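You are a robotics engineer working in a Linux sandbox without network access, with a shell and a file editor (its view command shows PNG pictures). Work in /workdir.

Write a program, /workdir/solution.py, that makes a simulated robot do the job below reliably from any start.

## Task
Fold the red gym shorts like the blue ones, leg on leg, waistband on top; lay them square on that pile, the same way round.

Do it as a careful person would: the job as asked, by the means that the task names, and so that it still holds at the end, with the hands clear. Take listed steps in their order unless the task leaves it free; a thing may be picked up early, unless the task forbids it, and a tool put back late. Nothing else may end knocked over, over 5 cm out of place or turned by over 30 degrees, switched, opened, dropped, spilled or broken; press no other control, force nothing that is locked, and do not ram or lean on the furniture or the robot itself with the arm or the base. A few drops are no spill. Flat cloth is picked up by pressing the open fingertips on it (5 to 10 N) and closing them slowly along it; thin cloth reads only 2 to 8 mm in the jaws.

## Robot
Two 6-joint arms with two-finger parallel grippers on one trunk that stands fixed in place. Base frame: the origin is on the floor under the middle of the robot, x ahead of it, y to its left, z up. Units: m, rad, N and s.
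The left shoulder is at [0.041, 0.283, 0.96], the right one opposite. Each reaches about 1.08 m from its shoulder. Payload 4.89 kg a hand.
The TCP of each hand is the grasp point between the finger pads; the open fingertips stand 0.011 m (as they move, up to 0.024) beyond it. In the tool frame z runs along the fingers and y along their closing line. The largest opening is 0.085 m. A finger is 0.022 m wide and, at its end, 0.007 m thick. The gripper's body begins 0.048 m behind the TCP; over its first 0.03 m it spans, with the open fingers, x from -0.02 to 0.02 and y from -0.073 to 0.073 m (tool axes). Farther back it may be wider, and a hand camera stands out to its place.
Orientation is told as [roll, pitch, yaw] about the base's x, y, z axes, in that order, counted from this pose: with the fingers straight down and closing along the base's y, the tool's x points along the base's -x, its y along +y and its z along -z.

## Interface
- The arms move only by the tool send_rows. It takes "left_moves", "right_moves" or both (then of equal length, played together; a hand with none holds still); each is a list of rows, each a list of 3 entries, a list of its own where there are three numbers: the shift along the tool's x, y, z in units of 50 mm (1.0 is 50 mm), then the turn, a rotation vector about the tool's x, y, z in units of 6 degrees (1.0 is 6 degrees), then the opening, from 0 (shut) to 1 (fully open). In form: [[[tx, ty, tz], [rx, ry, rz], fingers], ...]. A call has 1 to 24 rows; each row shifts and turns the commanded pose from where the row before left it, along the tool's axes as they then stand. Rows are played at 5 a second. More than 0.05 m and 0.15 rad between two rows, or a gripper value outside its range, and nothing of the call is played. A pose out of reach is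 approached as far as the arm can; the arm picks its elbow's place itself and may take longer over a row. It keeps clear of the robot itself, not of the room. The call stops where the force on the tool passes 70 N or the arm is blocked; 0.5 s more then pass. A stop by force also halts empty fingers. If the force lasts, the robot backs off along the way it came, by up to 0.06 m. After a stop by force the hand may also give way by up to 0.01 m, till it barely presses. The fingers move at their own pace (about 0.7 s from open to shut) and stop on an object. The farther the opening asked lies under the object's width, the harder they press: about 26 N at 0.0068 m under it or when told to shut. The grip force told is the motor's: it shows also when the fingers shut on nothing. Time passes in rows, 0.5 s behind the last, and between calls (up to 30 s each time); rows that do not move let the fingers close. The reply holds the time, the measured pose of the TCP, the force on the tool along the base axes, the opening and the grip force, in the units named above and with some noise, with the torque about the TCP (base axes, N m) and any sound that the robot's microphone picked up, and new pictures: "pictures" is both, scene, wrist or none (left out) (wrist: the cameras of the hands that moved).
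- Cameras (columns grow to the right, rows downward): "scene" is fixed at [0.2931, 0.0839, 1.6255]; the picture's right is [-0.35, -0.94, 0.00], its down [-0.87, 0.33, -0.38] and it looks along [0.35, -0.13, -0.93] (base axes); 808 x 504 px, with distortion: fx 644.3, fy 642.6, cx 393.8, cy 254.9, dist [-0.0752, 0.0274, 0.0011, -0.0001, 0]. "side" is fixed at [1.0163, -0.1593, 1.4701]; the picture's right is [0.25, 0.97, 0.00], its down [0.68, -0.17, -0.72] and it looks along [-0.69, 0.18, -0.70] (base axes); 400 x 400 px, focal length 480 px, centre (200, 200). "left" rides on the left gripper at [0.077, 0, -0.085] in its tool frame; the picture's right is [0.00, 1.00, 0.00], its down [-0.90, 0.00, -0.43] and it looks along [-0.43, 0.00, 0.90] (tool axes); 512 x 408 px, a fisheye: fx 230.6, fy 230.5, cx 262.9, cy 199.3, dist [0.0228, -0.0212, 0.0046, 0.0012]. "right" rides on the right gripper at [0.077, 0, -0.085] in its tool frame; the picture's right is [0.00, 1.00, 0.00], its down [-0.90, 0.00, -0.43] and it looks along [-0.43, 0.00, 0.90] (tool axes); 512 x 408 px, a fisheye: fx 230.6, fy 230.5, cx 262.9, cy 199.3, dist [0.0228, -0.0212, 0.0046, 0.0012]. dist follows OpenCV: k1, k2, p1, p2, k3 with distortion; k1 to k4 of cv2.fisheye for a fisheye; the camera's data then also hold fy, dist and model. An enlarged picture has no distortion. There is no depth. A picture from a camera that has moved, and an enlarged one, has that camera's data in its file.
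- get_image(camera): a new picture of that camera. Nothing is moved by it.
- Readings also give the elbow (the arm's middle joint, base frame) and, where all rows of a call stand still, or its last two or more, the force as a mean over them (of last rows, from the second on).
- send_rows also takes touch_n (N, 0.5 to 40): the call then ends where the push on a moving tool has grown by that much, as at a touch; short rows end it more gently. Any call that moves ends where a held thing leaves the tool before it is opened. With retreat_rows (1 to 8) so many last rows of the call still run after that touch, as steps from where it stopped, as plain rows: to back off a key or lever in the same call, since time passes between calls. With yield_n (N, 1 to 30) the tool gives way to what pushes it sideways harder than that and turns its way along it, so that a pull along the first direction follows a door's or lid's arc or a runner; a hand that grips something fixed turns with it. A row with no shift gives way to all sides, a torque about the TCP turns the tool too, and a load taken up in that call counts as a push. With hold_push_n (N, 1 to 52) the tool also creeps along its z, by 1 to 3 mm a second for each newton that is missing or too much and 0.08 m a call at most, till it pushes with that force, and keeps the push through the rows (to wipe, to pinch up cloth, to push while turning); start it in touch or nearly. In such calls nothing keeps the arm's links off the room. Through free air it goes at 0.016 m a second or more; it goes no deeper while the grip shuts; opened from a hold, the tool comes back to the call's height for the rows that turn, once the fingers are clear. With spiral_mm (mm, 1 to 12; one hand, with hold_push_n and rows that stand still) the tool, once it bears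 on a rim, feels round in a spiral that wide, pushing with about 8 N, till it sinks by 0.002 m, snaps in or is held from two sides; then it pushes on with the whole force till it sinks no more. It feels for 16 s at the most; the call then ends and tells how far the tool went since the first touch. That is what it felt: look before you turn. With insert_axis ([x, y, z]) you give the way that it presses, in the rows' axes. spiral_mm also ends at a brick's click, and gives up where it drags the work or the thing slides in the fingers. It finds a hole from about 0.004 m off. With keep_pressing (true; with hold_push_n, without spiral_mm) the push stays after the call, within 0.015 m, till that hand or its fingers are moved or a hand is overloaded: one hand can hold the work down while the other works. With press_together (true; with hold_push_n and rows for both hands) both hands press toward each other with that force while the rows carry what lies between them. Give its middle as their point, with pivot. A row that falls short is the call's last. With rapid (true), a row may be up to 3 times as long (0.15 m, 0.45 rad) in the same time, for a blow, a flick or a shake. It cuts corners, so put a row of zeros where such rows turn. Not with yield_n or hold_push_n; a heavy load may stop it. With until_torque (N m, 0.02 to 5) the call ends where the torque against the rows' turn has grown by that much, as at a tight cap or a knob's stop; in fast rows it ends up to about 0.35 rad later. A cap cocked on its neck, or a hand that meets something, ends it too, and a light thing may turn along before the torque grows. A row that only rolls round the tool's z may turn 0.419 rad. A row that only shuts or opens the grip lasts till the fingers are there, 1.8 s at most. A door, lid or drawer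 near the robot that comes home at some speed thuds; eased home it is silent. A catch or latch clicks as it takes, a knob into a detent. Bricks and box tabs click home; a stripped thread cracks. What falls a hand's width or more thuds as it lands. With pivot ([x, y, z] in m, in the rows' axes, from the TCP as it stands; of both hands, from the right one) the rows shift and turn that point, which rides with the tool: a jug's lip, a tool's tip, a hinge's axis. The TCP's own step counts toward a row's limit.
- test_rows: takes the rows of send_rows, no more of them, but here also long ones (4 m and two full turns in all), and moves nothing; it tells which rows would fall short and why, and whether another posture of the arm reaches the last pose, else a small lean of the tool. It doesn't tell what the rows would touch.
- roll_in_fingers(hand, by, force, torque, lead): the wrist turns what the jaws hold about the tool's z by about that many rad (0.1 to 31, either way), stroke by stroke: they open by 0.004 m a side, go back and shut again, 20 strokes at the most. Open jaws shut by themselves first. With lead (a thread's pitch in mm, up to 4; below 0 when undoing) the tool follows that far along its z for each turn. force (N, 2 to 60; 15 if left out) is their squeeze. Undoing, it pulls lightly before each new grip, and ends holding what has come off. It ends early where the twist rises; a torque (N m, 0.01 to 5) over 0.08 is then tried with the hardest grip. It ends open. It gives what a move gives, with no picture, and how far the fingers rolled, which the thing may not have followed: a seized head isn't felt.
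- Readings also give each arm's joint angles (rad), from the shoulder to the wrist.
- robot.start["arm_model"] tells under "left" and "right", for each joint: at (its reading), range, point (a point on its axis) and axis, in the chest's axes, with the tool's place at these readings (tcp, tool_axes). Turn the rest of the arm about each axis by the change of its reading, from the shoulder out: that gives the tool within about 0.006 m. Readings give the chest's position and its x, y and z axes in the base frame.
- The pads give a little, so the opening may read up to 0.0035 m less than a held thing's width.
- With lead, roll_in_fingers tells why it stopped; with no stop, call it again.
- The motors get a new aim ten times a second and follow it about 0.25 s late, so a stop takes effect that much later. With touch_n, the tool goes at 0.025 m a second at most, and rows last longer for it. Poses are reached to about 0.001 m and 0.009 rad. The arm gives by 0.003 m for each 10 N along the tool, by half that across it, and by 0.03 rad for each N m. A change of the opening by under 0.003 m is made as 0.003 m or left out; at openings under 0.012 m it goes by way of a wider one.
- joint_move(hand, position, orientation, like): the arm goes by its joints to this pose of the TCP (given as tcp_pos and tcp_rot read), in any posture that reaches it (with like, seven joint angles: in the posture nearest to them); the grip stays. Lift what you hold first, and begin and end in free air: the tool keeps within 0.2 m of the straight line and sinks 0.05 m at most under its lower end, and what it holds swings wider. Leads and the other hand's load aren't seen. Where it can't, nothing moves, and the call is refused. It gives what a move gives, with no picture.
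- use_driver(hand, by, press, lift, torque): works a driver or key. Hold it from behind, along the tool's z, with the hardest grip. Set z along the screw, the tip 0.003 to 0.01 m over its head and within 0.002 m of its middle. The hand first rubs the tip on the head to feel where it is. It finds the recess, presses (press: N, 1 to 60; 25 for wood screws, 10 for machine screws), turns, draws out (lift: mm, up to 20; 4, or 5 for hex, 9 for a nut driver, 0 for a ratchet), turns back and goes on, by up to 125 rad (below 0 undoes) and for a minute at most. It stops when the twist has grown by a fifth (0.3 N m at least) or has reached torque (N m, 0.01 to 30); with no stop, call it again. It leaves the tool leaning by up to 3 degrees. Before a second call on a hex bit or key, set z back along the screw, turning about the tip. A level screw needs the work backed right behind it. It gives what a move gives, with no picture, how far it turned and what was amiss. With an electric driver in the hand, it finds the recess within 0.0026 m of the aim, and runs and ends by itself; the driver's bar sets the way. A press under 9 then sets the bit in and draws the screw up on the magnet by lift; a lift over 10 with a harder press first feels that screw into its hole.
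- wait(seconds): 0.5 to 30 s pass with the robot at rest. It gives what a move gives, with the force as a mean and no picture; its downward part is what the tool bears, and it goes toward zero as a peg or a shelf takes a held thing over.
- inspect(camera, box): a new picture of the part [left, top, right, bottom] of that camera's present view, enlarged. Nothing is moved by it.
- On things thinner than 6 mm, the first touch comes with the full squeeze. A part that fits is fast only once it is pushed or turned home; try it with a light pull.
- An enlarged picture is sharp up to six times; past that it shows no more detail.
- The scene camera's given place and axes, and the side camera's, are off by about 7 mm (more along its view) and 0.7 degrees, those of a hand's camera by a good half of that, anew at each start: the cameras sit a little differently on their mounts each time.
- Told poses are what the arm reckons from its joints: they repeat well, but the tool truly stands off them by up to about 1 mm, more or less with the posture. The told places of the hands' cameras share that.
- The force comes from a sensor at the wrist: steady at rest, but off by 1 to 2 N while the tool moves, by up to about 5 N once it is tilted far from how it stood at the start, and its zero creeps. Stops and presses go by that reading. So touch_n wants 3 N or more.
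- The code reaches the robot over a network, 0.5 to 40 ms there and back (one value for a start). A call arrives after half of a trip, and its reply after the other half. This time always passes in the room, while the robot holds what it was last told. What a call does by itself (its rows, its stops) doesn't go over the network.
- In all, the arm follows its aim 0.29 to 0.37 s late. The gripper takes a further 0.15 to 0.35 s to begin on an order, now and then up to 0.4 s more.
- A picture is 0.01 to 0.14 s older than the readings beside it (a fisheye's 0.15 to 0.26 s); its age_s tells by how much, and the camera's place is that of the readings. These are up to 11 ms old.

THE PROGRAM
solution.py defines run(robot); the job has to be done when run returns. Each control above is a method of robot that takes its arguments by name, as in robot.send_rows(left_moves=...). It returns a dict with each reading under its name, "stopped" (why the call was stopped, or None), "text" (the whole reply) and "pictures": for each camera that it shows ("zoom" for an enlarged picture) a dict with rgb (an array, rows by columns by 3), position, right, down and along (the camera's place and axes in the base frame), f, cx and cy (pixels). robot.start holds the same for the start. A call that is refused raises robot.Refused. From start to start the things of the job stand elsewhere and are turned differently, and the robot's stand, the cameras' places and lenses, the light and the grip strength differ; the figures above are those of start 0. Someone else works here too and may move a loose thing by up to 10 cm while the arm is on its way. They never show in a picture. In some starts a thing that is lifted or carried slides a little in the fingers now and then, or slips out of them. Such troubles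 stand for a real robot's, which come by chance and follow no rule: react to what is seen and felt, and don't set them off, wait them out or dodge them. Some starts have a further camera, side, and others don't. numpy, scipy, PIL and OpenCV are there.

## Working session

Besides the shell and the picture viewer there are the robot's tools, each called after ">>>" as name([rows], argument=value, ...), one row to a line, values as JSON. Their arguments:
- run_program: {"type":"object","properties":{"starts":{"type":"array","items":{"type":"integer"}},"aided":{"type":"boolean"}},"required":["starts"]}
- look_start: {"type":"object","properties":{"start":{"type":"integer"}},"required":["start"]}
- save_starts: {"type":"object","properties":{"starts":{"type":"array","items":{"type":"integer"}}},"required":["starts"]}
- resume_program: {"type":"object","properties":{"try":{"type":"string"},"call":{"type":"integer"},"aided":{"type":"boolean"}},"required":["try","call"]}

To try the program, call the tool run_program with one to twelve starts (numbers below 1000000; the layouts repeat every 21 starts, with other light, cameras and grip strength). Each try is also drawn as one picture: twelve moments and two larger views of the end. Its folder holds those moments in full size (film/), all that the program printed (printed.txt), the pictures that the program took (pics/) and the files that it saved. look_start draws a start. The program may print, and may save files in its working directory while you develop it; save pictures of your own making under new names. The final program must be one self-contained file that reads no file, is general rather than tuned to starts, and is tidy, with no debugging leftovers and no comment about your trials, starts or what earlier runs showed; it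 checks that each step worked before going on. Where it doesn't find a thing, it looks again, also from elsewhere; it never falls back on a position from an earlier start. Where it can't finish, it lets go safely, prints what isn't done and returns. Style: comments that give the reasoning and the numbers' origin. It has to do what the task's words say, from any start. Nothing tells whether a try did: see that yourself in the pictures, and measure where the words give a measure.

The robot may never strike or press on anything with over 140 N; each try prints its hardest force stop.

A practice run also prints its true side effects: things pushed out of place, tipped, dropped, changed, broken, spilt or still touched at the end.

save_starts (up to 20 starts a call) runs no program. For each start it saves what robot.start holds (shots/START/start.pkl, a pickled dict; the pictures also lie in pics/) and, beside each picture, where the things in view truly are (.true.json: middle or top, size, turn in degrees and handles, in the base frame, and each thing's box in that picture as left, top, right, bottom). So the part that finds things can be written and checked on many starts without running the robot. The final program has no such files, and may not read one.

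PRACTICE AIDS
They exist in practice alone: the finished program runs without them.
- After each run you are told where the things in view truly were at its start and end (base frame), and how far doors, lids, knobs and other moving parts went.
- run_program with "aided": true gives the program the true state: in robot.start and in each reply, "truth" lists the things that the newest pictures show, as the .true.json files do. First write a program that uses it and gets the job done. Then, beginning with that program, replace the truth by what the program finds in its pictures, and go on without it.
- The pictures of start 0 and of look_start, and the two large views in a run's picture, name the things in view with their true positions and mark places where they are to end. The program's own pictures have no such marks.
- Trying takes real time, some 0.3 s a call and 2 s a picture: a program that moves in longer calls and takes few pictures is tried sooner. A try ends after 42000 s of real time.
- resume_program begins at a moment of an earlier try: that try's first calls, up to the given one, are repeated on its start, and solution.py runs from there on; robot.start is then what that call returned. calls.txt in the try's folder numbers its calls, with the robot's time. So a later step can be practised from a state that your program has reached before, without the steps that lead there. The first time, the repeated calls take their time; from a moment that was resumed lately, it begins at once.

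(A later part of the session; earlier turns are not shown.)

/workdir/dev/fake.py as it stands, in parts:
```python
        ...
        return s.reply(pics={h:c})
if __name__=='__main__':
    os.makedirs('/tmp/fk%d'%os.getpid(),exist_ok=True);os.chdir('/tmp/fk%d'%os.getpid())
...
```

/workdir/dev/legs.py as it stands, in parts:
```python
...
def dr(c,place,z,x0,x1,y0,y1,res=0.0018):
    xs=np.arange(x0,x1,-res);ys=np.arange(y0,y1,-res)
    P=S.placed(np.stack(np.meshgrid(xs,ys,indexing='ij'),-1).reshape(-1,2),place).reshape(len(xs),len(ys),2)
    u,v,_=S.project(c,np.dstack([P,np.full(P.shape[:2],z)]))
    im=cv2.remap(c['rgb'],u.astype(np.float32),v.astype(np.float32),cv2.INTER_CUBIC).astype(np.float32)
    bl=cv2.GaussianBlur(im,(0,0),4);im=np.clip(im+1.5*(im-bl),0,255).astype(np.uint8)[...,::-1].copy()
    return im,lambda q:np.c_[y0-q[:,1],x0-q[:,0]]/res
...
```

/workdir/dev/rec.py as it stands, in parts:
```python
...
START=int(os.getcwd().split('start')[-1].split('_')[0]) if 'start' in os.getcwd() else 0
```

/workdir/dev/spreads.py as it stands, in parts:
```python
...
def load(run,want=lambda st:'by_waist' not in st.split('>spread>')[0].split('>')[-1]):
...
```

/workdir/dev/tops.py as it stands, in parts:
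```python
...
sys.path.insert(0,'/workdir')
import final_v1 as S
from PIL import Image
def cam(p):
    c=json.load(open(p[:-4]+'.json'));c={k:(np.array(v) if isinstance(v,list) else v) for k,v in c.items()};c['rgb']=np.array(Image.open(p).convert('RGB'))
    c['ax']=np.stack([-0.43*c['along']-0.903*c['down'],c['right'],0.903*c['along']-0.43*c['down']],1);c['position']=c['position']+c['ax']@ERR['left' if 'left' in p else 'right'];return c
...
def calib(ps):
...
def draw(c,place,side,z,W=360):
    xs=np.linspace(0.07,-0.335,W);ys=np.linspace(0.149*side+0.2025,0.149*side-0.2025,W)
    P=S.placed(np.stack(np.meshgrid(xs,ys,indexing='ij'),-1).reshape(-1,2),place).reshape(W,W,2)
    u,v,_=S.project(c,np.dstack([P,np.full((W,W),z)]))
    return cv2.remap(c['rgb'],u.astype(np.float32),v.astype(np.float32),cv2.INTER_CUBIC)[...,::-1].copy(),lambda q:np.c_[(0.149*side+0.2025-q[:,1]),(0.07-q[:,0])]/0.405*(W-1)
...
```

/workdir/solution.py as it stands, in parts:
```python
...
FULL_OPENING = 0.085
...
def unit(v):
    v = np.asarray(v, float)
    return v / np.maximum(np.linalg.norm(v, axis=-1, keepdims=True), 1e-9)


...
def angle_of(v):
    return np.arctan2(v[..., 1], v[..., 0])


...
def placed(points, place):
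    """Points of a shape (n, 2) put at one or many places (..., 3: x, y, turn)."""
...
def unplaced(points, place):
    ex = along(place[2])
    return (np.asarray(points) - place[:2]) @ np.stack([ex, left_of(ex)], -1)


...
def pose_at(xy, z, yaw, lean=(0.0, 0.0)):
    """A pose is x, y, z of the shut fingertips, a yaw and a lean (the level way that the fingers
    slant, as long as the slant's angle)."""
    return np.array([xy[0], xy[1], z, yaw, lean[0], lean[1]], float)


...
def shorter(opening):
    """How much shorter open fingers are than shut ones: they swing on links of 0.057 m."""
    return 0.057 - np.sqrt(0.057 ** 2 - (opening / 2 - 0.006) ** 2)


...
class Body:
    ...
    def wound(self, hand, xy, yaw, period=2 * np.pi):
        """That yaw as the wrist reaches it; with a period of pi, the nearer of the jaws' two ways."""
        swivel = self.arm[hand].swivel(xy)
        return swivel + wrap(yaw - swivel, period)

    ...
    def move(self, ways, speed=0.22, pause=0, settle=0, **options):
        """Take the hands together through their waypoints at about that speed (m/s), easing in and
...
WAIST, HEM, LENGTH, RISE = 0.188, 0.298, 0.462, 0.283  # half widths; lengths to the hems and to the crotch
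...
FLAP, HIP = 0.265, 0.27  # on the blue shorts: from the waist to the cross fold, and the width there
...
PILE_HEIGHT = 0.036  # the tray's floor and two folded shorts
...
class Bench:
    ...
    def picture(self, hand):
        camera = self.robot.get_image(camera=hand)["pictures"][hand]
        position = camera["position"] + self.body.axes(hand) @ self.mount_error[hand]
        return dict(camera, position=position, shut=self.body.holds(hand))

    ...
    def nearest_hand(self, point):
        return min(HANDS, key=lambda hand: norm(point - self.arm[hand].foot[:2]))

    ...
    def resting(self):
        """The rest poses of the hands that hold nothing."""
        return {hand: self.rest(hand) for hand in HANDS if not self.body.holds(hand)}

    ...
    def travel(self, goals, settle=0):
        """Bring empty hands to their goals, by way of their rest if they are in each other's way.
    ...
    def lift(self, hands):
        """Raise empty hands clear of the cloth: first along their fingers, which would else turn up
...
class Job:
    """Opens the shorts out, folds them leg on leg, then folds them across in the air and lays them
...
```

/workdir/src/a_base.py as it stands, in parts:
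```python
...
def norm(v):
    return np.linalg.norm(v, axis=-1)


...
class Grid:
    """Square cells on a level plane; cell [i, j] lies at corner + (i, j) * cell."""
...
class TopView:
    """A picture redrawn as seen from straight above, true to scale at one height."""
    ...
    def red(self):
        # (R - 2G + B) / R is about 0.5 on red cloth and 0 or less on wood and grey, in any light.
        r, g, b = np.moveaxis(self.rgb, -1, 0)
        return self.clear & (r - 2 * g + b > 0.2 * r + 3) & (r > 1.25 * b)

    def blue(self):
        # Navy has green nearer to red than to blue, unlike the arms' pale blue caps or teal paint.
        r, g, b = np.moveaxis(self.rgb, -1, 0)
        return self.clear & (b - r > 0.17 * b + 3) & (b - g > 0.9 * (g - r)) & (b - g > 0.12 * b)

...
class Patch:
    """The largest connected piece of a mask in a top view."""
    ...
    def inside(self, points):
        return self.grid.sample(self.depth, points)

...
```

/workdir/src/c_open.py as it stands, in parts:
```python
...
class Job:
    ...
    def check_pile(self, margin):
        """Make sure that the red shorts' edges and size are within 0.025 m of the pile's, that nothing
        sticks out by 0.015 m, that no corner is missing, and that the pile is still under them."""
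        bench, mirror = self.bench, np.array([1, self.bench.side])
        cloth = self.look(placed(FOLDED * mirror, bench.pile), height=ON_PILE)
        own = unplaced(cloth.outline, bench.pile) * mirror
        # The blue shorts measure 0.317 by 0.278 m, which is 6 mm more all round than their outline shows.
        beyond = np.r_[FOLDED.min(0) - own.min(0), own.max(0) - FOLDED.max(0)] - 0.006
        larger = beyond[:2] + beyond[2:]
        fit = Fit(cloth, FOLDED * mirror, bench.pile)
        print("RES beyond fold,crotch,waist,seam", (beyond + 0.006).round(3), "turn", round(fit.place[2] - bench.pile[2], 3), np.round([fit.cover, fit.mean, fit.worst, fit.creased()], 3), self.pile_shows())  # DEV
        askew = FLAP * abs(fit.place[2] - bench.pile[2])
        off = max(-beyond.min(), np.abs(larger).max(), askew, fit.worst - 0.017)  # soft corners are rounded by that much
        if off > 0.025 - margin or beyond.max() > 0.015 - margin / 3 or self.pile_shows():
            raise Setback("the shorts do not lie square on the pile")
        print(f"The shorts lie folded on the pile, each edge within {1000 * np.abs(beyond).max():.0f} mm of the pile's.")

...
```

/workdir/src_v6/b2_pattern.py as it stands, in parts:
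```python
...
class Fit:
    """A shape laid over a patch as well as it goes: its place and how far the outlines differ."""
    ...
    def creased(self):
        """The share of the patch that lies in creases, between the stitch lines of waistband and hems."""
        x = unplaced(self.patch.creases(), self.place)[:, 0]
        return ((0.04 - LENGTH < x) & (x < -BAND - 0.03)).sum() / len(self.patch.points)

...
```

```bash
cd /workdir && cat > dev/pat0.py <<'E'

def at_end(robot):
    now=robot.start;robot.start=pickle.load(open(f'/workdir/shots/{START}/start.pkl','rb'));j=Job(robot);b=j.bench
    j.body.reading=robot.wait(seconds=0.5)
    b.top=0.75;b.table=np.ones(b.map.shape);b.side=-1;b.pile_seen=True
    import json,glob
    T=[t for f in glob.glob(f'/workdir/shots/{START}/pics/*.true.json') for t in (lambda q:q if isinstance(q,list) else q['things'])(json.load(open(f))) if 'blue' in t['name'] and t['centre'][2]>0.77][0]
    a=np.radians(T['yaw']+90);b.pile=np.r_[placed((FLAP/2,HEM/2),np.r_[T['centre'][:2],a]),a]
    return j
def show(j,robot,tag):
    b=j.bench;hand=b.nearest_hand(b.pile[:2]);j.body.opening[hand]=FULL_OPENING
    eye=placed((0.06,-0.36),b.pile);tgt=placed((-0.1,-0.17),b.pile);w=unit(tgt-eye)
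    yaw=j.body.wound(hand,eye,angle_of(-w))
    b.travel({**b.resting(),hand:pose_at(eye+0.1*w,b.top+0.17,yaw,0.25*w)},settle=2)
    c=b.picture(hand);cv2.imwrite(f'my/v_{tag}.png',c['rgb'][...,::-1]);T=robot.T
    v=np.array(T['own_corners']+[T['neck']]+T['corners']);v=np.c_[unplaced(v[:,:2],b.pile)*[1,-1],v[:,2]-0.786]
    print(tag,'top',round((T['top_z']-0.786)*1000),'mid',round((T['centre'][2]-0.786)*1000),'open',T['lies_open'],(v*1000).round().astype(int).tolist(),file=sys.__stdout__ if False else OUT);OUT.flush()
    return v
OUT=sys.stdout
def stroke(j,a,c,h0,h1,opening=0.0,lean=0.0,across=True,speed=0.08,**o):
    b=j.bench;hand=b.nearest_hand(b.pile[:2]);p,q=placed(np.array([a,c])*[1,-1],b.pile);w=unit(q-p+1e-9)
    yaw=j.body.wound(hand,p,angle_of(w)+(0 if across else np.pi/2),np.pi);z=b.top+PILE_HEIGHT-(shorter(opening) if opening>0.012 else 0)
    j.body.opening[hand]=opening
    b.travel({hand:pose_at(p,z+0.08,yaw,-lean*w)})
    j.body.move({hand:[pose_at(p,z+h0,yaw,-lean*w)]},speed=0.1,settle=2);F=j.body.reading[hand+'_contact_force']
    j.body.move({hand:[pose_at(q,z+h1,yaw,-lean*w)]},speed=speed,settle=2,**o);print('  F',F,j.body.reading[hand+'_contact_force'],file=OUT)
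    b.lift([hand])
E
cat > dev/pat1.py <<'E'
def main(robot):
    j=at_end(robot);v=show(j,robot,'0')
    stroke(j,(-0.02,0.155),(-0.02,0.16),0.016,0.016,0.0);show(j,robot,'1')
    stroke(j,(-0.025,0.08),(-0.02,0.22),0.024,0.018,0.02);show(j,robot,'2')
    stroke(j,(-0.09,0.12),(-0.08,0.28),0.024,0.018,0.04)
    stroke(j,(-0.17,0.14),(-0.15,0.30),0.024,0.018,0.04);show(j,robot,'3')
E
cat final_v4.py dev/rec.py dev/pat0.py dev/pat1.py > solution.py; python -c "import ast;ast.parse(open('solution.py').read())"
```

```text
(no output)
```

>>> resume_program(try="029_start2192", call=195, aided=true)

```text
start 2192: the program ran to its end; ended at 569 s after 25 calls; force stops 0; side effects: none; picture: runs/031_start2192/film.png
truly, at the start (base frame, m): red gym shorts middle [0.613, 0.109, 0.782], its own corners (two of the hem, then the upper outer ends) [[0.657, 0.109, 0.751], [0.623, 0.228, 0.751], [0.519, 0.21, 0.756], [0.519, 0.079, 0.752]], the middle of its top edge [0.571, 0.177, 0.751], 18% lying open; folded blue shorts middle [0.628, 0.555, 0.778], turned 87.0 degrees; folded blue shorts middle [0.638, 0.556, 0.762], turned 85.0 degrees; linen tray middle [0.625, 0.552, 0.756], turned 86.0 degrees
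truly, at the end (base frame, m): red gym shorts middle [0.63, 0.593, 0.8], its own corners (two of the hem, then the upper outer ends) [[0.601, 0.665, 0.79], [0.6, 0.714, 0.796], [0.529, 0.671, 0.755], [0.521, 0.651, 0.777]], the middle of its top edge [0.458, 0.536, 0.809], 26% lying open; folded blue shorts middle [0.631, 0.563, 0.778], turned 87.0 degrees; linen tray middle [0.628, 0.559, 0.756], turned 86.0 degrees; folded blue shorts middle [0.64, 0.564, 0.762], turned 85.0 degrees
0 top 53 mid 12 open 0.29 [[-99, 250, 6], [-98, 290, 14], [-16, 171, 52], [-22, 192, 4], [3, 21, 2], [-261, 20, 6], [-265, 274, 16], [-96, 296, 2], [4, 15, 10]]
  F [0.8, 0.2, -0.2] [0.3, -0.6, -0.1]
1 top 46 mid 12 open 0.29 [[-99, 250, 6], [-98, 290, 14], [-13, 176, 35], [-22, 192, 4], [3, 21, 2], [-261, 20, 6], [-265, 274, 16], [-96, 296, 2], [4, 16, 11]]
  F [0.3, 0.0, -0.5] [0.7, -1.2, -0.8]
2 top 48 mid 13 open 0.28 [[-100, 250, 6], [-98, 290, 15], [-8, 224, 12], [-23, 198, 4], [14, 43, 12], [-271, 273, 20], [-96, 296, 2], [14, 43, 12], [-254, 17, 13]]
  F [0.5, 0.0, -0.1] [0.6, -1.2, 0.2]
  F [0.8, -0.3, -0.2] [1.0, -1.7, -0.6]
3 top 64 mid 14 open 0.26 [[-100, 257, 4], [-96, 306, 10], [-28, 260, -31], [-21, 239, -9], [36, 121, 23], [-275, 289, 7], [0, 276, -22], [36, 113, 17], [-202, 49, 36]]
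```

```bash
cd /workdir && cp final_v4.py solution.py && python - <<'E'
import cv2,numpy as np
ims=[cv2.resize(cv2.imread(f'runs/031_start2192/my/v_{k}.png')[20:300,70:460],None,fx=2,fy=2,interpolation=cv2.INTER_CUBIC) for k in range(4)]
cv2.imwrite('/tmp/b.png',np.vstack([np.hstack(ims[:2]),np.hstack(ims[2:])]))
E
```

```text
(no output)
```

View /tmp/b.png

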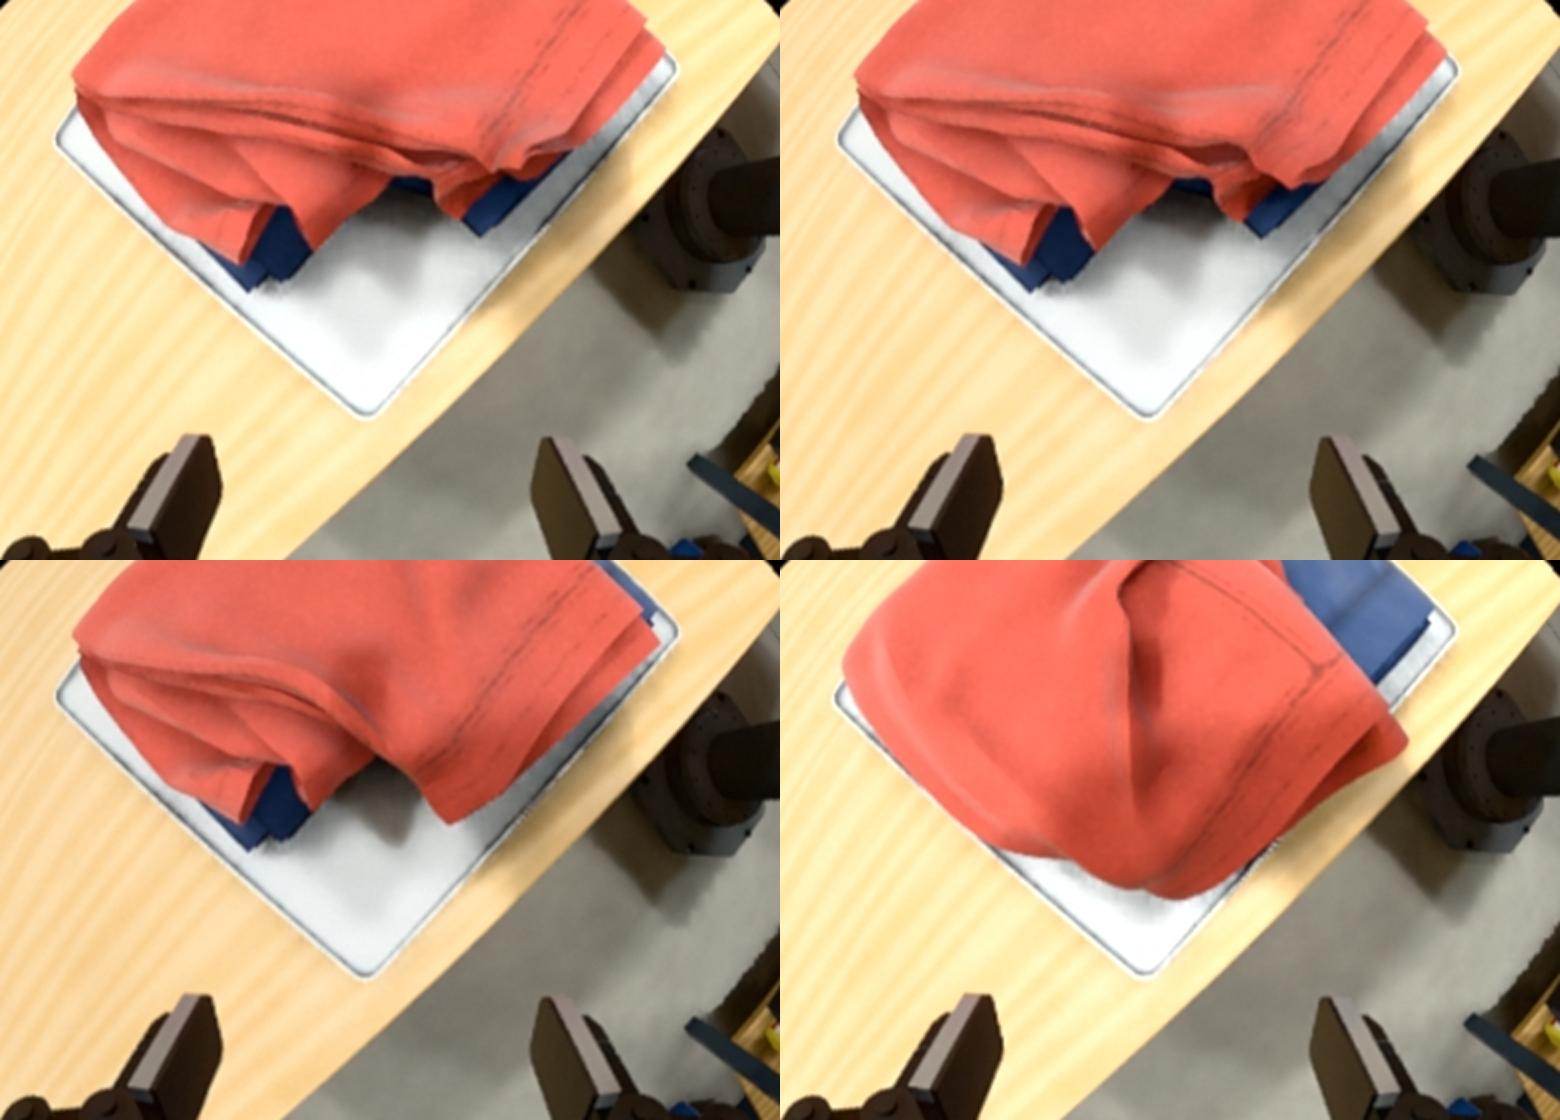

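```bash
cd /workdir && cat dev/opens.py | head -50; echo ----; cat dev/legs.py | head -50; echo ----; ls runs | cut -c1-3 | uniq -c | tr '\n' ' '; echo; python - <<'E'
import glob,pickle,re
for d in sorted(glob.glob('runs/0[12]*_start*')):
    fs=sorted(glob.glob(d+'/my/[0-9]*.pkl'))
    if not fs: continue
    try: log=open(d+'/log.txt').read()
    except: continue
    res=[l for l in log.split('\n') if l.startswith('RES')]
    if not res: continue
    T=pickle.load(open(fs[-1],'rb'))['truth']
    t=[x for x in (T or []) if x['name'].startswith('red')]
    if t: t=t[0];print(d[5:],'top',round((t['top_z']-0.786)*1000),'corner z',[round((c[2]-0.786)*1000) for c in t['own_corners']],t['lies_open'],res[-1][35:140])
E
```

```text
import sys
sys.path.insert(0,'/workdir/dev')
from spreads import *
ims=[]
for r in load(int(sys.argv[1]),lambda st:'by_waist>spread>' in st):
    f=Fit(r['patch'],OPEN);P=f.at(OPEN)
    ims.append(draw(r,int(sys.argv[2]),[(a,b,(255,255,0)) for a,b in zip(P,np.roll(P,1,0))],f"c{f.cover:.2f} m{f.mean*1e3:.0f} w{f.worst*1e3:.0f}"))
save(ims,int(sys.argv[3]))
----
# legs.py run [starts]: open shorts and the result of every leg fold
exec(open('/workdir/dev/pic.py').read())
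def dr(c,place,z,x0,x1,y0,y1,res=0.0018):
    xs=np.arange(x0,x1,-res);ys=np.arange(y0,y1,-res)
    P=S.placed(np.stack(np.meshgrid(xs,ys,indexing='ij'),-1).reshape(-1,2),place).reshape(len(xs),len(ys),2)
    u,v,_=S.project(c,np.dstack([P,np.full(P.shape[:2],z)]))
    im=cv2.remap(c['rgb'],u.astype(np.float32),v.astype(np.float32),cv2.INTER_CUBIC).astype(np.float32)
    bl=cv2.GaussianBlur(im,(0,0),4);im=np.clip(im+1.5*(im-bl),0,255).astype(np.uint8)[...,::-1].copy()
    return im,lambda q:np.c_[y0-q[:,1],x0-q[:,0]]/res
def red(c,z=0.756):
    m=c['position'][:2]+c['along'][:2]*(c['position'][2]-z)/-c['along'][2];v=S.TopView(c,S.Grid(m,0.7,0.002),z);return S.Patch(v,v.red())
run=int(sys.argv[1]);ims=[]
for d in [f'runs/{run:03d}_start{s}' for s in sys.argv[2:]] or sorted(glob.glob(f'runs/{run:03d}_start*')):
    ps=[p for p in sorted(glob.glob(d+'/pics/*.png')) if 'left' in p or 'right' in p];calib(ps)
    n=[int(p.split('/')[-1].split('_')[0]) for p in ps]
    for i in range(5,len(ps)-2):
        if n[i+1]==n[i]+1:
            c0=cam(ps[i-1]);o=S.Fit(red(c0),S.OPEN);c=cam(ps[i+2]);r=red(c);sh=S.HALF*[1,-1]
            f=min((S.Fit(r,sh,np.r_[S.placed((0,y),o.place),o.place[2]]) for y in (0,0.1,0.2)),key=lambda f:f.mean)
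            im,px=dr(c,f.place,0.756,0.04,-0.5,0.04,-0.35);cv2.polylines(im,[np.int32(px(sh)*16)],True,(255,255,0),1,cv2.LINE_AA,4)
            cv2.putText(im,'%s %d w%.0f o%.0f p%.0f'%(d[-4:],n[i+2],f.worst*1000,o.worst*1000,100*S.unplaced(f.place[:2],o.place)[1]),(2,12),0,0.42,(0,0,0),1);ims.append(im)
k=7
ims+=[ims[0]*0]*(-len(ims)%k)
cv2.imwrite('/tmp/a.png',np.vstack([np.hstack(ims[i:i+k]) for i in range(0,len(ims),k)]))
----
      1 003       1 004       4 006      12 007      12 008      12 009       1 010       1 011       1 012       1 013       1 014       1 015       1 016      12 017       2 018      12 019       1 020      12 021      12 022       1 023      12 024      12 025      12 026      12 027      12 028      12 029       1 031 
012_start10 top -714 corner z [-784, -773, -752, -785] 0.26 
013_start10 top 51 corner z [1, -13, 6, 39] 0.28 7601819 , 0.45125168]), 'left': array([0.78678319, 0.65434617])}
014_start10 top -692 corner z [-785, -784, -717, -785] 0.29 
015_start10 top -4 corner z [-104, -22, -29, -4] 0.49 57] 0.009401685881042707 0.04810165618053854
016_start10 top 12 corner z [-13, -26, -28, 12] 0.44 5302598] [1.02491862 0.39077826 6.14785871] 0.0025748589504634616
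017_start13 top 41 corner z [2, 4, 41, 2] 0.31 032 0.01 ] size [0.297 0.321] [-0.025  0.018 -0.11 ] [1.104 0.008 0.021]
017_start17 top 40 corner z [10, 0, -13, 32] 0.33 025 0.017] size [0.286 0.328] [-0.02   0.003 -0.053] [1.134 0.01  0.035]
017_start2 top 44 corner z [1, 1, 15, -27] 0.34 .063 -0.034] size [0.336 0.323] [-0.007 -0.022 -0.01 ] [1.125 0.016 0.055]
019_start21 top 6 corner z [-35, -37, -27, -17] 0.5  0.007  0.095  0.037 -0.008] turn -0.101 [1.2516 0.0209 0.0861 0.    ]
019_start22 top 13 corner z [-32, -16, -25, -33] 0.63  0.006  0.13   0.044 -0.017] turn -0.027 [1.3106 0.0197 0.1077 0.    ]
019_start24 top 43 corner z [15, 4, 41, 9] 0.3 0.004 0.003 0.005 0.002] turn 0.014 [1.0078 0.0032 0.0138 0.    ]
019_start26 top 53 corner z [5, 17, -1, 49] 0.32  0.003  0.008  0.015 -0.009] turn -0.027 [1.0397 0.0044 0.0168 0.    ]
019_start27 top 50 corner z [1, 2, -3, 50] 0.3 0.007 0.012 0.015 0.001] turn -0.022 [1.0508 0.0064 0.0188 0.    ]
019_start29 top 68 corner z [-35, 3, 47, -18] 0.4  0.008  0.104  0.037 -0.001] turn -0.044 [1.2976 0.0204 0.0909 0.    ]
020_start23 top 29 corner z [-6, -14, -30, -28] 0.65  36] laid [34, 30, 32] y [-15, 17, 2] z [1, 1, 0] 0.65 2.4
021_start39 top 39 corner z [3, 21, 12, 31] 0.3  0.017  0.014  0.007 -0.009] turn -0.013 [1.072  0.0052 0.0146 0.    ]
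021_start42 top 42 corner z [6, 7, 9, 22] 0.3  0.008  0.011  0.011 -0.005] turn -0.009 [1.0373e+00 3.6000e-03 1.5700e-02 1.0000e-04]
021_start43 top 43 corner z [32, 2, 25, 12] 0.3  0.004  0.008  0.006 -0.008] turn 0.027 [1.02   0.0031 0.0095 0.    ]
021_start49 top 53 corner z [15, 2, 53, 30] 0.3 0.006 0.01  0.016 0.002] turn 0.001 [1.0676e+00 5.1000e-03 1.4300e-02 1.0000e-04]
021_start51 top 43 corner z [1, 18, 4, 28] 0.29 0.007 0.008 0.011 0.002] turn -0.012 [1.0402 0.0042 0.0127 0.    ]
021_start54 top 72 corner z [-35, -33, 13, 1] 0.23 0.007 0.004 0.004 0.001] turn 0.011 [1.0149 0.0038 0.0254 0.    ]
021_start56 top 47 corner z [1, -3, 22, 34] 0.29  0.006  0.005  0.007 -0.007] turn 0.05 [1.0196 0.005  0.0194 0.    ]
021_start61 top 11 corner z [-19, -22, -18, -17] 0.68 0.019 0.011 0.005 0.015] turn -0.042 [1.0781 0.007  0.0245 0.    ]
021_start62 top 48 corner z [1, 5, 22, 15] 0.3 0.002 0.005 0.006 0.01 ] turn 0.032 [1.0385 0.0054 0.0176 0.    ]
024_start1020 top 40 corner z [3, 2, 35, 10] 0.29 0.009 0.005 0.006 0.001] turn 0.022 [1.017 0.003 0.012 0.035] False
024_start1021 top 44 corner z [10, 7, 3, 15] 0.31 0.004 0.012 0.007 0.   ] turn -0.004 [1.051 0.005 0.023 0.032] False
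024_start1023 top 49 corner z [1, 2, 49, 9] 0.29 0.005 0.01  0.01  0.007] turn 0.019 [1.032 0.006 0.024 0.047] False
024_start1024 top 55 corner z [16, 2, 21, 23] 0.29  0.002  0.011  0.004 -0.   ] turn 0.047 [1.016 0.004 0.013 0.046] False
024_start1026 top 43 corner z [8, 2, 15, 6] 0.3 0.008 0.007 0.003 0.001] turn 0.015 [1.021 0.005 0.022 0.1  ] False
024_start1027 top 57 corner z [2, 19, 38, 32] 0.3  0.009 -0.     0.005  0.007] turn 0.028 [1.048 0.005 0.015 0.057] False
024_start1029 top 45 corner z [13, 3, 26, 15] 0.3 0.003 0.009 0.009 0.005] turn 0.024 [1.043 0.004 0.016 0.029] False
024_start1030 top 47 corner z [8, 1, 45, 11] 0.3 0.006 0.007 0.008 0.006] turn 0.03 [1.051 0.005 0.017 0.069] False
024_start1031 top 36 corner z [8, 1, 9, 10] 0.31 -0.     0.012  0.016 -0.006] turn 0.015 [1.021 0.005 0.03  0.047] False
024_start1032 top 50 corner z [5, 6, 5, 32] 0.3 0.001 0.019 0.003 0.003] turn 0.041 [1.035 0.006 0.02  0.057] False
024_start1038 top 51 corner z [12, 2, 43, 9] 0.3 0.004 0.01  0.014 0.001] turn 0.026 [1.019 0.005 0.026 0.057] False
024_start1039 top 51 corner z [4, 4, 20, 12] 0.31 0.006 0.015 0.012 0.007] turn 0.091 [1.08  0.007 0.022 0.029] False
```

```bash
cd /workdir && cat > dev/finals.py <<'E'
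# collects the last blue and the red as laid, for finished tries
import pickle,os
src=open('/workdir/dev/tops.py').read().split("run=int(")[0].replace('final_v1','final_v4');exec(src)
def one(d):
    ps=[p for p in sorted(glob.glob(d+'/pics/*.png'),key=lambda p:int(p.split('/')[-1].split('_')[0])) if 'left' in p or 'right' in p][::-1]
    reds=[];blue=None;calib(ps[::-1])
    for p in ps[:14]:
        c=cam(p);m=c['position'][:2]+c['along'][:2]*(c['position'][2]-0.78)/-c['along'][2]
        g=S.Grid(m,0.6,0.002)
        v=S.TopView(c,g,0.786);b=S.Patch(v,v.blue())
        if 0.055<b.area<0.085 and b.whole:
            f={s:S.Fit(b,S.FOLDED*[1,s]) for s in(1,-1)};side=min(f,key=lambda s:f[s].mean)
            if f[side].mean<0.008: blue=(c,b,f[side].place,side,p);break
        v=S.TopView(c,g,0.798);r=S.Patch(v,v.red())
        if r.area>0.05 and r.whole: reds.append((c,r,p))
    if blue is None: return
    c,b,place,side,p=blue
    rr=[x for x in reds if S.norm(x[1].middle-b.middle)<0.05]
    if rr: return dict(name=d.split('start')[1],run=d[5:8],blue=c,red=rr[-1][0],place=place,side=side)
if __name__=='__main__':
    from multiprocessing import Pool
    ds=[d for r in sys.argv[1:] for d in sorted(glob.glob(f'runs/{int(r):03d}_start*')) if 'lie folded on the pile, each' in open(d+'/printed.txt').read()]
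    R=[r for r in Pool(6).map(one,ds) if r];pickle.dump(R,open('/tmp/finals.pkl','wb'));print(len(ds),len(R))
E
python dev/finals.py 25 26 27 28 29 && cat > dev/fin2.py <<'E'
import pickle
exec(open('/workdir/dev/tops.py').read().split("run=int(")[0].replace('final_v1','final_v4'))
from scipy import ndimage
R=pickle.load(open('/tmp/finals.pkl','rb'))
for r in R:
    mir=np.array([1,r['side']]);g=S.Grid(S.placed((-0.13,0.15*r['side']),r['place']),0.3,0.002)
    v=S.TopView(r['blue'],g,0.786);r['b']=b=S.Patch(v,v.blue());v=S.TopView(r['red'],g,0.798);r['r']=c=S.Patch(v,v.red())
    r['f']=f=S.Fit(c,S.FOLDED*mir,r['place']);r['cr']=f.creased()
    r['out']=-b.inside(c.outline).min();r['in']=-c.inside(b.outline).min()
    r['wout']=S.unplaced(c.outline[np.argmin(b.inside(c.outline))],r['place'])*mir
    r['bo']=S.unplaced(b.outline,r['place'])*mir;r['ro']=S.unplaced(c.outline,r['place'])*mir
def sheet(R,n,W,label,mark=None):
    ims=[]
    for r in R:
        im,px=draw(r['red'],r['place'],r['side'],0.798,W);im=im.astype(np.float32);bl=cv2.GaussianBlur(im,(0,0),4);im=np.clip(im+1.0*(im-bl),0,255).astype(np.uint8)
        if mark: mark(im,px,r)
        cv2.putText(im,label(r),(3,13),0,0.45,(0,0,0),1);ims.append(im)
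    ims+=[ims[0]*0]*(-len(ims)%n)
    cv2.imwrite('/tmp/a.png',np.vstack([np.hstack(ims[i:i+n]) for i in range(0,len(ims),n)]))
if __name__=='__main__':
    R.sort(key=lambda r:r['cr'])
    sheet(R,9,215,lambda r:'%s c%.0f o%.0f i%.0f'%(r['name'],r['cr']*1000,r['out']*1000,r['in']*1000))
    for k in('cr','out','in'): print(k,np.sort([round(r[k]*1000) for r in R]).tolist())
E
python dev/fin2.py
```

```text
53 53
cr [19, 20, 24, 24, 29, 30, 30, 31, 32, 32, 34, 35, 37, 39, 40, 40, 42, 42, 42, 42, 45, 46, 46, 46, 47, 48, 49, 49, 51, 51, 52, 53, 54, 56, 56, 57, 57, 57, 57, 58, 60, 61, 61, 62, 63, 63, 66, 66, 72, 74, 84, 86, 97]
out [9, 9, 9, 9, 9, 9, 10, 10, 11, 11, 11, 11, 11, 13, 13, 13, 13, 13, 13, 13, 13, 14, 14, 14, 14, 14, 15, 15, 15, 15, 16, 17, 17, 17, 17, 17, 17, 17, 17, 18, 18, 19, 19, 21, 21, 21, 22, 23, 23, 23, 23, 24, 25]
in [1, 1, 3, 3, 3, 5, 5, 5, 5, 6, 6, 6, 6, 6, 7, 7, 7, 7, 7, 7, 7, 7, 8, 9, 9, 9, 9, 9, 10, 10, 10, 11, 11, 11, 11, 11, 11, 12, 12, 12, 13, 13, 13, 13, 15, 15, 16, 18, 18, 18, 19, 21, 29]
```

View /tmp/a.png

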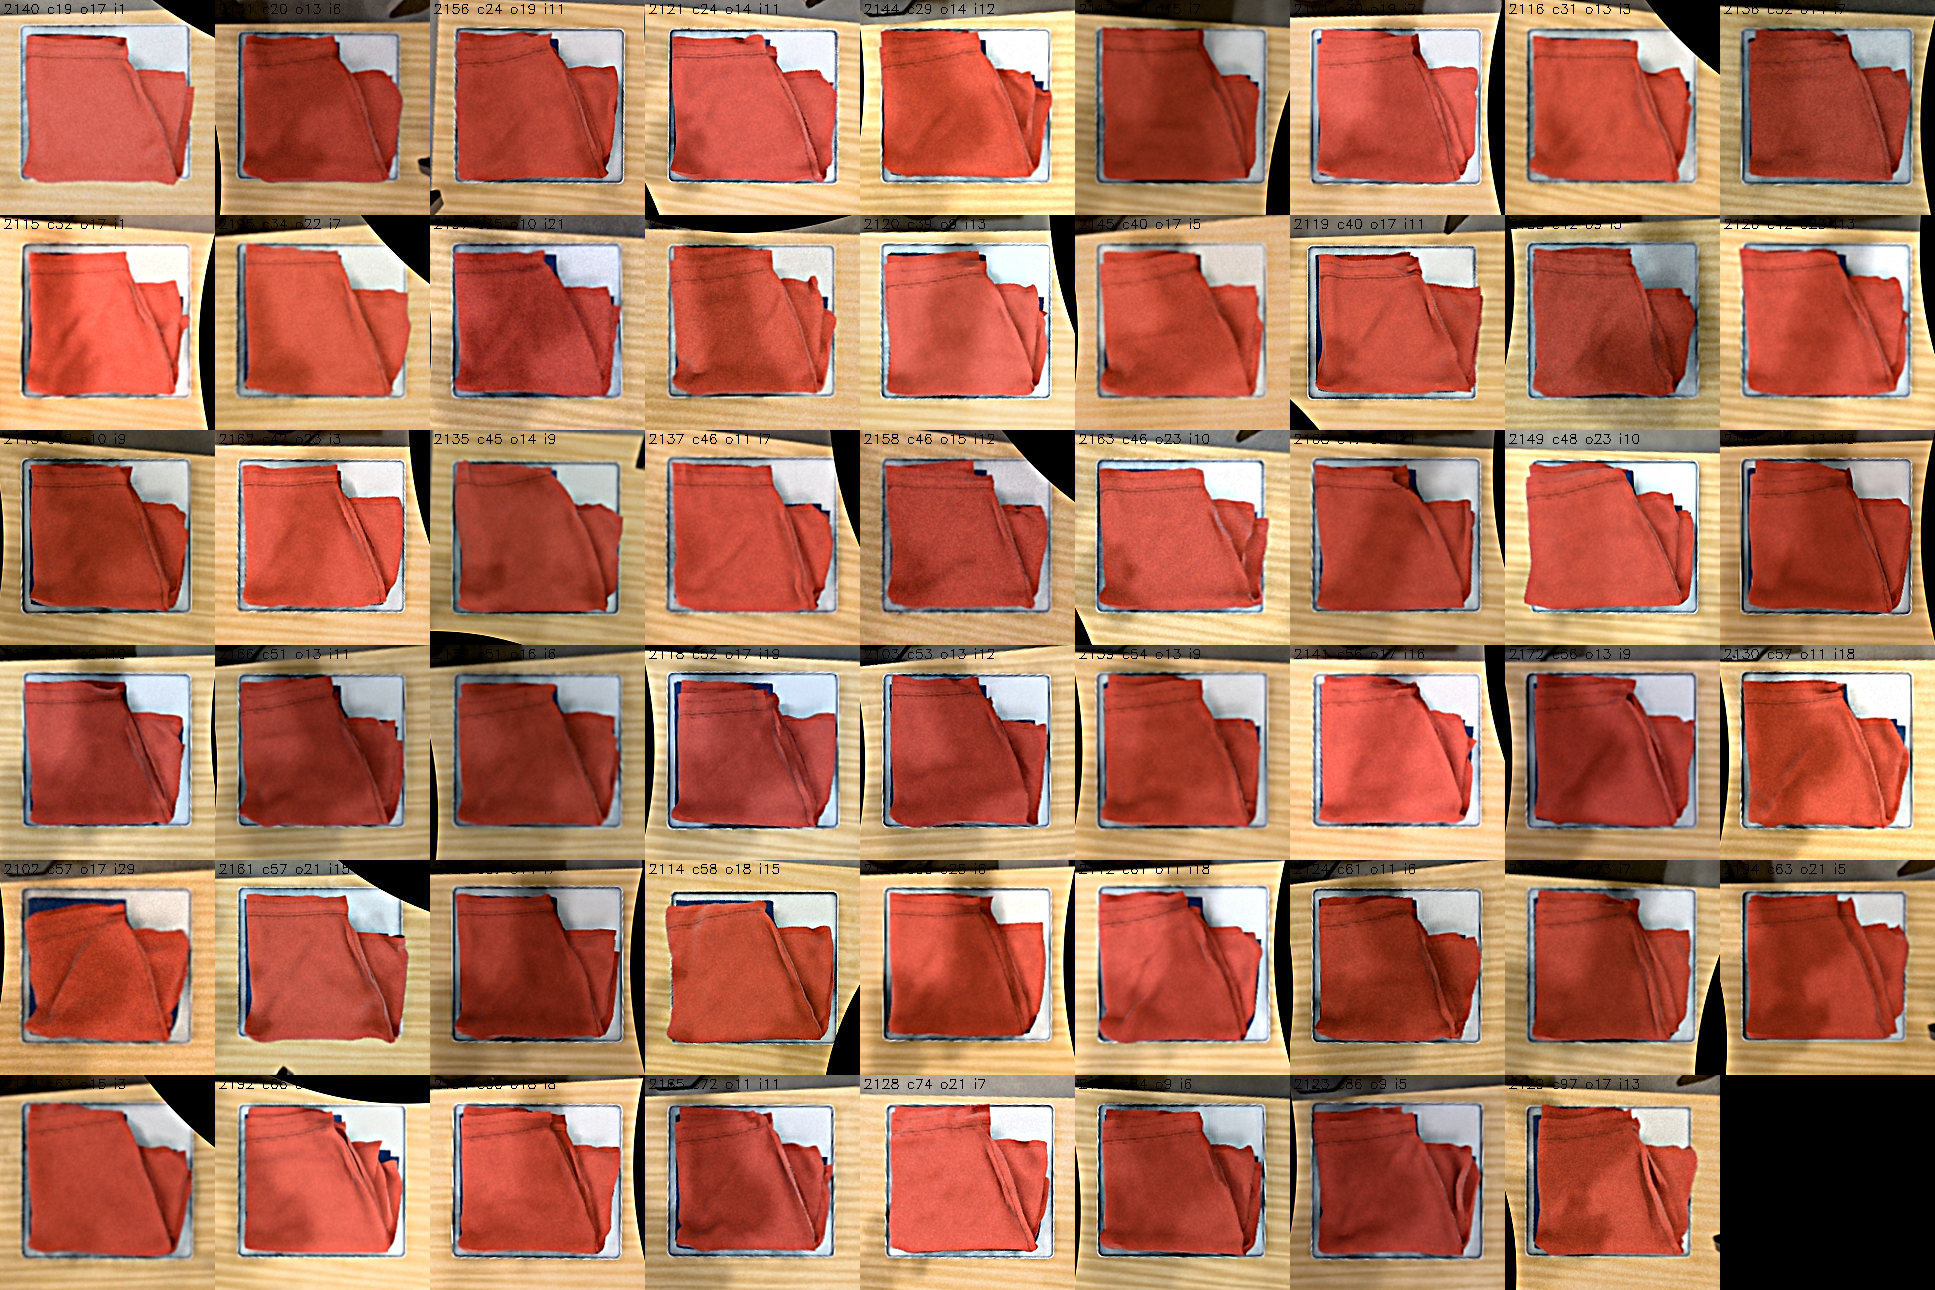

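```bash
cd /workdir && cat > dev/fin3.py <<'E'
exec(open('/workdir/dev/fin2.py').read().split("if __name__")[0])
im=np.full((900,950,3),255,np.uint8);px=lambda q:np.int32(np.c_[(q[:,1]+0.04),(0.05-q[:,0])]*2500*16)
for r in R: cv2.polylines(im,[px(r['ro'])],True,(90,90,255),1,cv2.LINE_AA,4)
for r in R: cv2.polylines(im,[px(r['bo'])],True,(255,60,0),1,cv2.LINE_AA,4)
cv2.polylines(im,[px(S.FOLDED)],True,(0,160,0),2,cv2.LINE_AA,4)
for r in R:
    if r['out']>0.0155: cv2.circle(im,tuple(int(v) for v in px(r['wout'][None])[0]//16),6,(0,0,0),-1)
cv2.imwrite('/tmp/a.png',im)
def outs(dx,dy,da=0):
    o=[]
    for r in R:
        q=S.placed(r['ro']-[-0.13,0.15],(-0.13+dx,0.15+dy,da));o.append(-r['b'].inside(S.placed(q*[1,r['side']],r['place'])).min())
    return np.array(o)
res=[(np.mean(o),np.mean(o<0.0155),dx,dy,da) for dx in np.arange(-6,3) for dy in np.arange(-4,4) for da in (-0.02,-0.01,0,0.01,0.02) for o in [outs(dx/1e3,dy/1e3,da)]]
for x in sorted(res)[:6]: print(np.round(x,4))
print([np.round(x,4) for x in res if x[2:]==(0,0,0)])
import os
for r in R:
    if r['name'] in('2195','2197','2188','2133','2141','2194','2144'):
        print(r['name'],S.placed(((r['bo'].min(0)+r['bo'].max(0))/2)*[1,r['side']],r['place']).round(3),np.ptp(r['bo'],axis=0).round(3),round(np.degrees(r['place'][2])-90,1))
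E
python dev/fin3.py
```

```text
[ 0.0133  0.7736 -3.     -4.      0.01  ]
[ 0.0134  0.7925 -2.     -4.      0.01  ]
[ 0.0134  0.7547 -3.     -4.      0.    ]
[ 0.0135  0.7925 -2.     -4.      0.    ]
[ 0.0135  0.7736 -2.     -3.      0.01  ]
[ 0.0136  0.7547 -3.     -3.      0.01  ]
[array([0.0154, 0.566 , 0.    , 0.    , 0.    ])]
2133 [0.606 0.462] [0.264 0.294] 97.1
2141 [0.688 0.183] [0.265 0.296] 88.4
2144 [0.662 0.501] [0.268 0.299] 95.8
2188 [0.633 0.377] [0.272 0.305] 86.2
2194 [0.643 0.522] [0.264 0.294] 83.9
2195 [0.513 0.53 ] [0.266 0.297] 91.4
2197 [0.589 0.511] [0.272 0.304] 93.4
```

View /tmp/a.png

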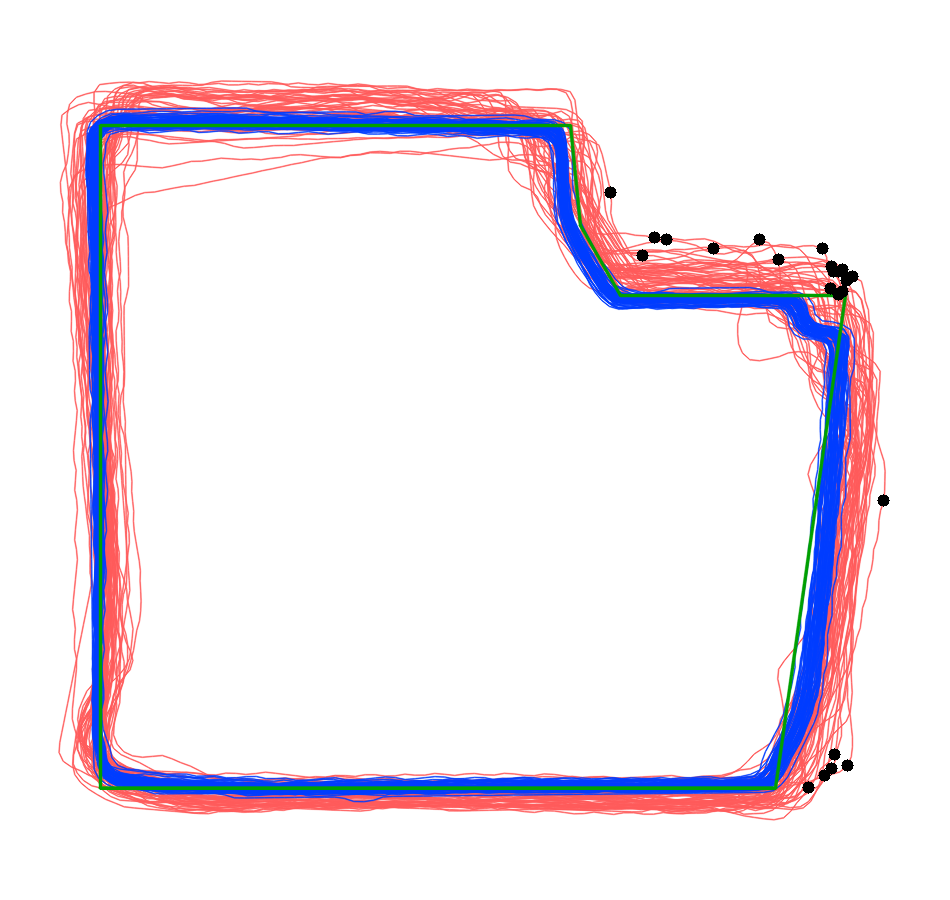

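```bash
cd /workdir && cat > dev/fin4.py <<'E'
import pickle
exec(open('/workdir/dev/tops.py').read().split("run=int(")[0].replace('final_v1','final_v4'))
exec('def dr('+open('/workdir/dev/legs.py').read().split('def dr(')[1].split('run=int(')[0])
def one(d):
    ps=[p for p in sorted(glob.glob(d+'/pics/*.png'),key=lambda p:int(p.split('/')[-1].split('_')[0])) if 'left' in p or 'right' in p];calib(ps)
    n=[int(p.split('/')[-1].split('_')[0]) for p in ps];out=[]
    for i in range(5,len(ps)-2):
        if n[i+1]==n[i]+1:
            c0=cam(ps[i-1]);r0=red(c0,0.754);o=S.Fit(r0,S.OPEN);c=cam(ps[i+2]);r=red(c,0.758);sh=S.HALF*[1,-1]
            if o.mean>0.025: continue
            f=min((S.Fit(r,sh,np.r_[S.placed((0,y),o.place),o.place[2]]) for y in (0,0.1,0.2)),key=lambda f:f.mean)
            out.append(dict(name=d[-4:],n=n[i+2],ow=o.worst,oc=o.creased(),ocov=o.cover,om=o.mean,hw=f.worst,hc=f.creased(),hcov=f.cover,last=False,
                 oim=dr(c0,o.place,0.754,0.04,-0.52,0.36,-0.36,0.003)[0],him=dr(c,f.place,0.758,0.04,-0.52,0.04,-0.35,0.003)[0]))
    if out: out[-1]['last']=True
    return out
if __name__=='__main__':
    from multiprocessing import Pool
    ds=[d for r in sys.argv[1:] for d in sorted(glob.glob(f'runs/{int(r):03d}_start*'))]
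    R=[x for r in Pool(6).map(one,ds) for x in r];pickle.dump(R,open('/tmp/legs.pkl','wb'));print(len(R))
E
python dev/fin4.py 26 27 28 29 && python - <<'E'
import pickle,numpy as np,cv2
R=pickle.load(open('/tmp/legs.pkl','rb'))
for k in('ow','oc','ocov','hw','hc','hcov'): print(k,np.sort([round(r[k]*1000) for r in R]).tolist(),'2192:',[round(r[k]*1000) for r in R if r['name']=='2192'])
R.sort(key=lambda r:r['ocov']);ims=[]
for r in R[:25]:
    im=np.hstack([r['oim'],r['him']]);cv2.putText(im,'%s%s cov%.0f w%.0f c%.0f | w%.0f c%.0f cov%.0f'%(r['name'],'*'*r['last'],r['ocov']*100,r['ow']*1e3,r['oc']*1e3,r['hw']*1e3,r['hc']*1e3,r['hcov']*100),(2,11),0,0.45,(0,0,0),1);ims.append(im)
cv2.imwrite('/tmp/a.png',np.vstack([np.hstack(ims[i:i+5]) for i in range(0,25,5)]))
E
```

```text
65
ow [10, 10, 12, 12, 12, 13, 13, 14, 15, 15, 15, 15, 16, 16, 16, 16, 17, 18, 18, 18, 18, 18, 18, 18, 19, 19, 20, 20, 20, 20, 20, 22, 22, 22, 22, 22, 22, 22, 23, 23, 24, 24, 24, 24, 25, 25, 26, 26, 28, 29, 29, 30, 30, 31, 32, 33, 33, 36, 37, 38, 39, 40, 41, 44, 56] 2192: [56]
oc [0, 0, 0, 0, 0, 0, 0, 1, 1, 1, 1, 1, 1, 1, 2, 2, 2, 2, 2, 2, 2, 2, 3, 3, 3, 3, 3, 4, 4, 4, 5, 5, 6, 6, 7, 7, 7, 7, 8, 9, 10, 10, 10, 11, 12, 13, 13, 14, 14, 14, 14, 18, 19, 20, 20, 22, 26, 26, 28, 30, 30, 31, 48, 52, 56] 2192: [52]
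ocov [880, 887, 890, 899, 920, 921, 923, 927, 932, 937, 938, 938, 940, 942, 942, 943, 952, 953, 955, 956, 956, 957, 959, 961, 965, 966, 967, 968, 970, 970, 971, 973, 974, 974, 975, 975, 976, 978, 978, 979, 980, 981, 981, 981, 982, 982, 982, 984, 984, 986, 987, 987, 991, 994, 997, 997, 997, 1000, 1004, 1007, 1010, 1013, 1013, 1019, 1020] 2192: [890]
hw [12, 12, 12, 12, 12, 13, 13, 13, 14, 14, 14, 14, 14, 14, 15, 15, 15, 15, 16, 16, 16, 16, 16, 16, 16, 17, 17, 17, 17, 17, 17, 17, 17, 17, 18, 18, 18, 18, 18, 18, 19, 19, 19, 20, 20, 20, 20, 20, 20, 20, 21, 21, 22, 22, 22, 22, 22, 23, 24, 24, 26, 30, 31, 36, 41] 2192: [18]
hc [1, 1, 1, 2, 3, 3, 3, 4, 5, 5, 5, 5, 5, 6, 7, 7, 7, 8, 8, 11, 11, 11, 12, 12, 13, 13, 13, 14, 14, 16, 17, 17, 17, 18, 19, 20, 21, 21, 22, 22, 25, 26, 31, 31, 33, 35, 37, 37, 37, 41, 41, 44, 46, 50, 50, 51, 51, 58, 62, 64, 72, 75, 77, 100, 107] 2192: [13]
hcov [899, 908, 929, 935, 936, 942, 944, 944, 950, 956, 959, 959, 961, 963, 964, 968, 970, 971, 972, 974, 975, 976, 980, 980, 980, 985, 987, 989, 992, 996, 996, 996, 999, 1000, 1001, 1001, 1002, 1003, 1007, 1007, 1008, 1008, 1013, 1013, 1013, 1019, 1020, 1025, 1025, 1026, 1026, 1027, 1028, 1028, 1029, 1029, 1033, 1037, 1039, 1043, 1043, 1054, 1056, 1057, 1064] 2192: [961]
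```

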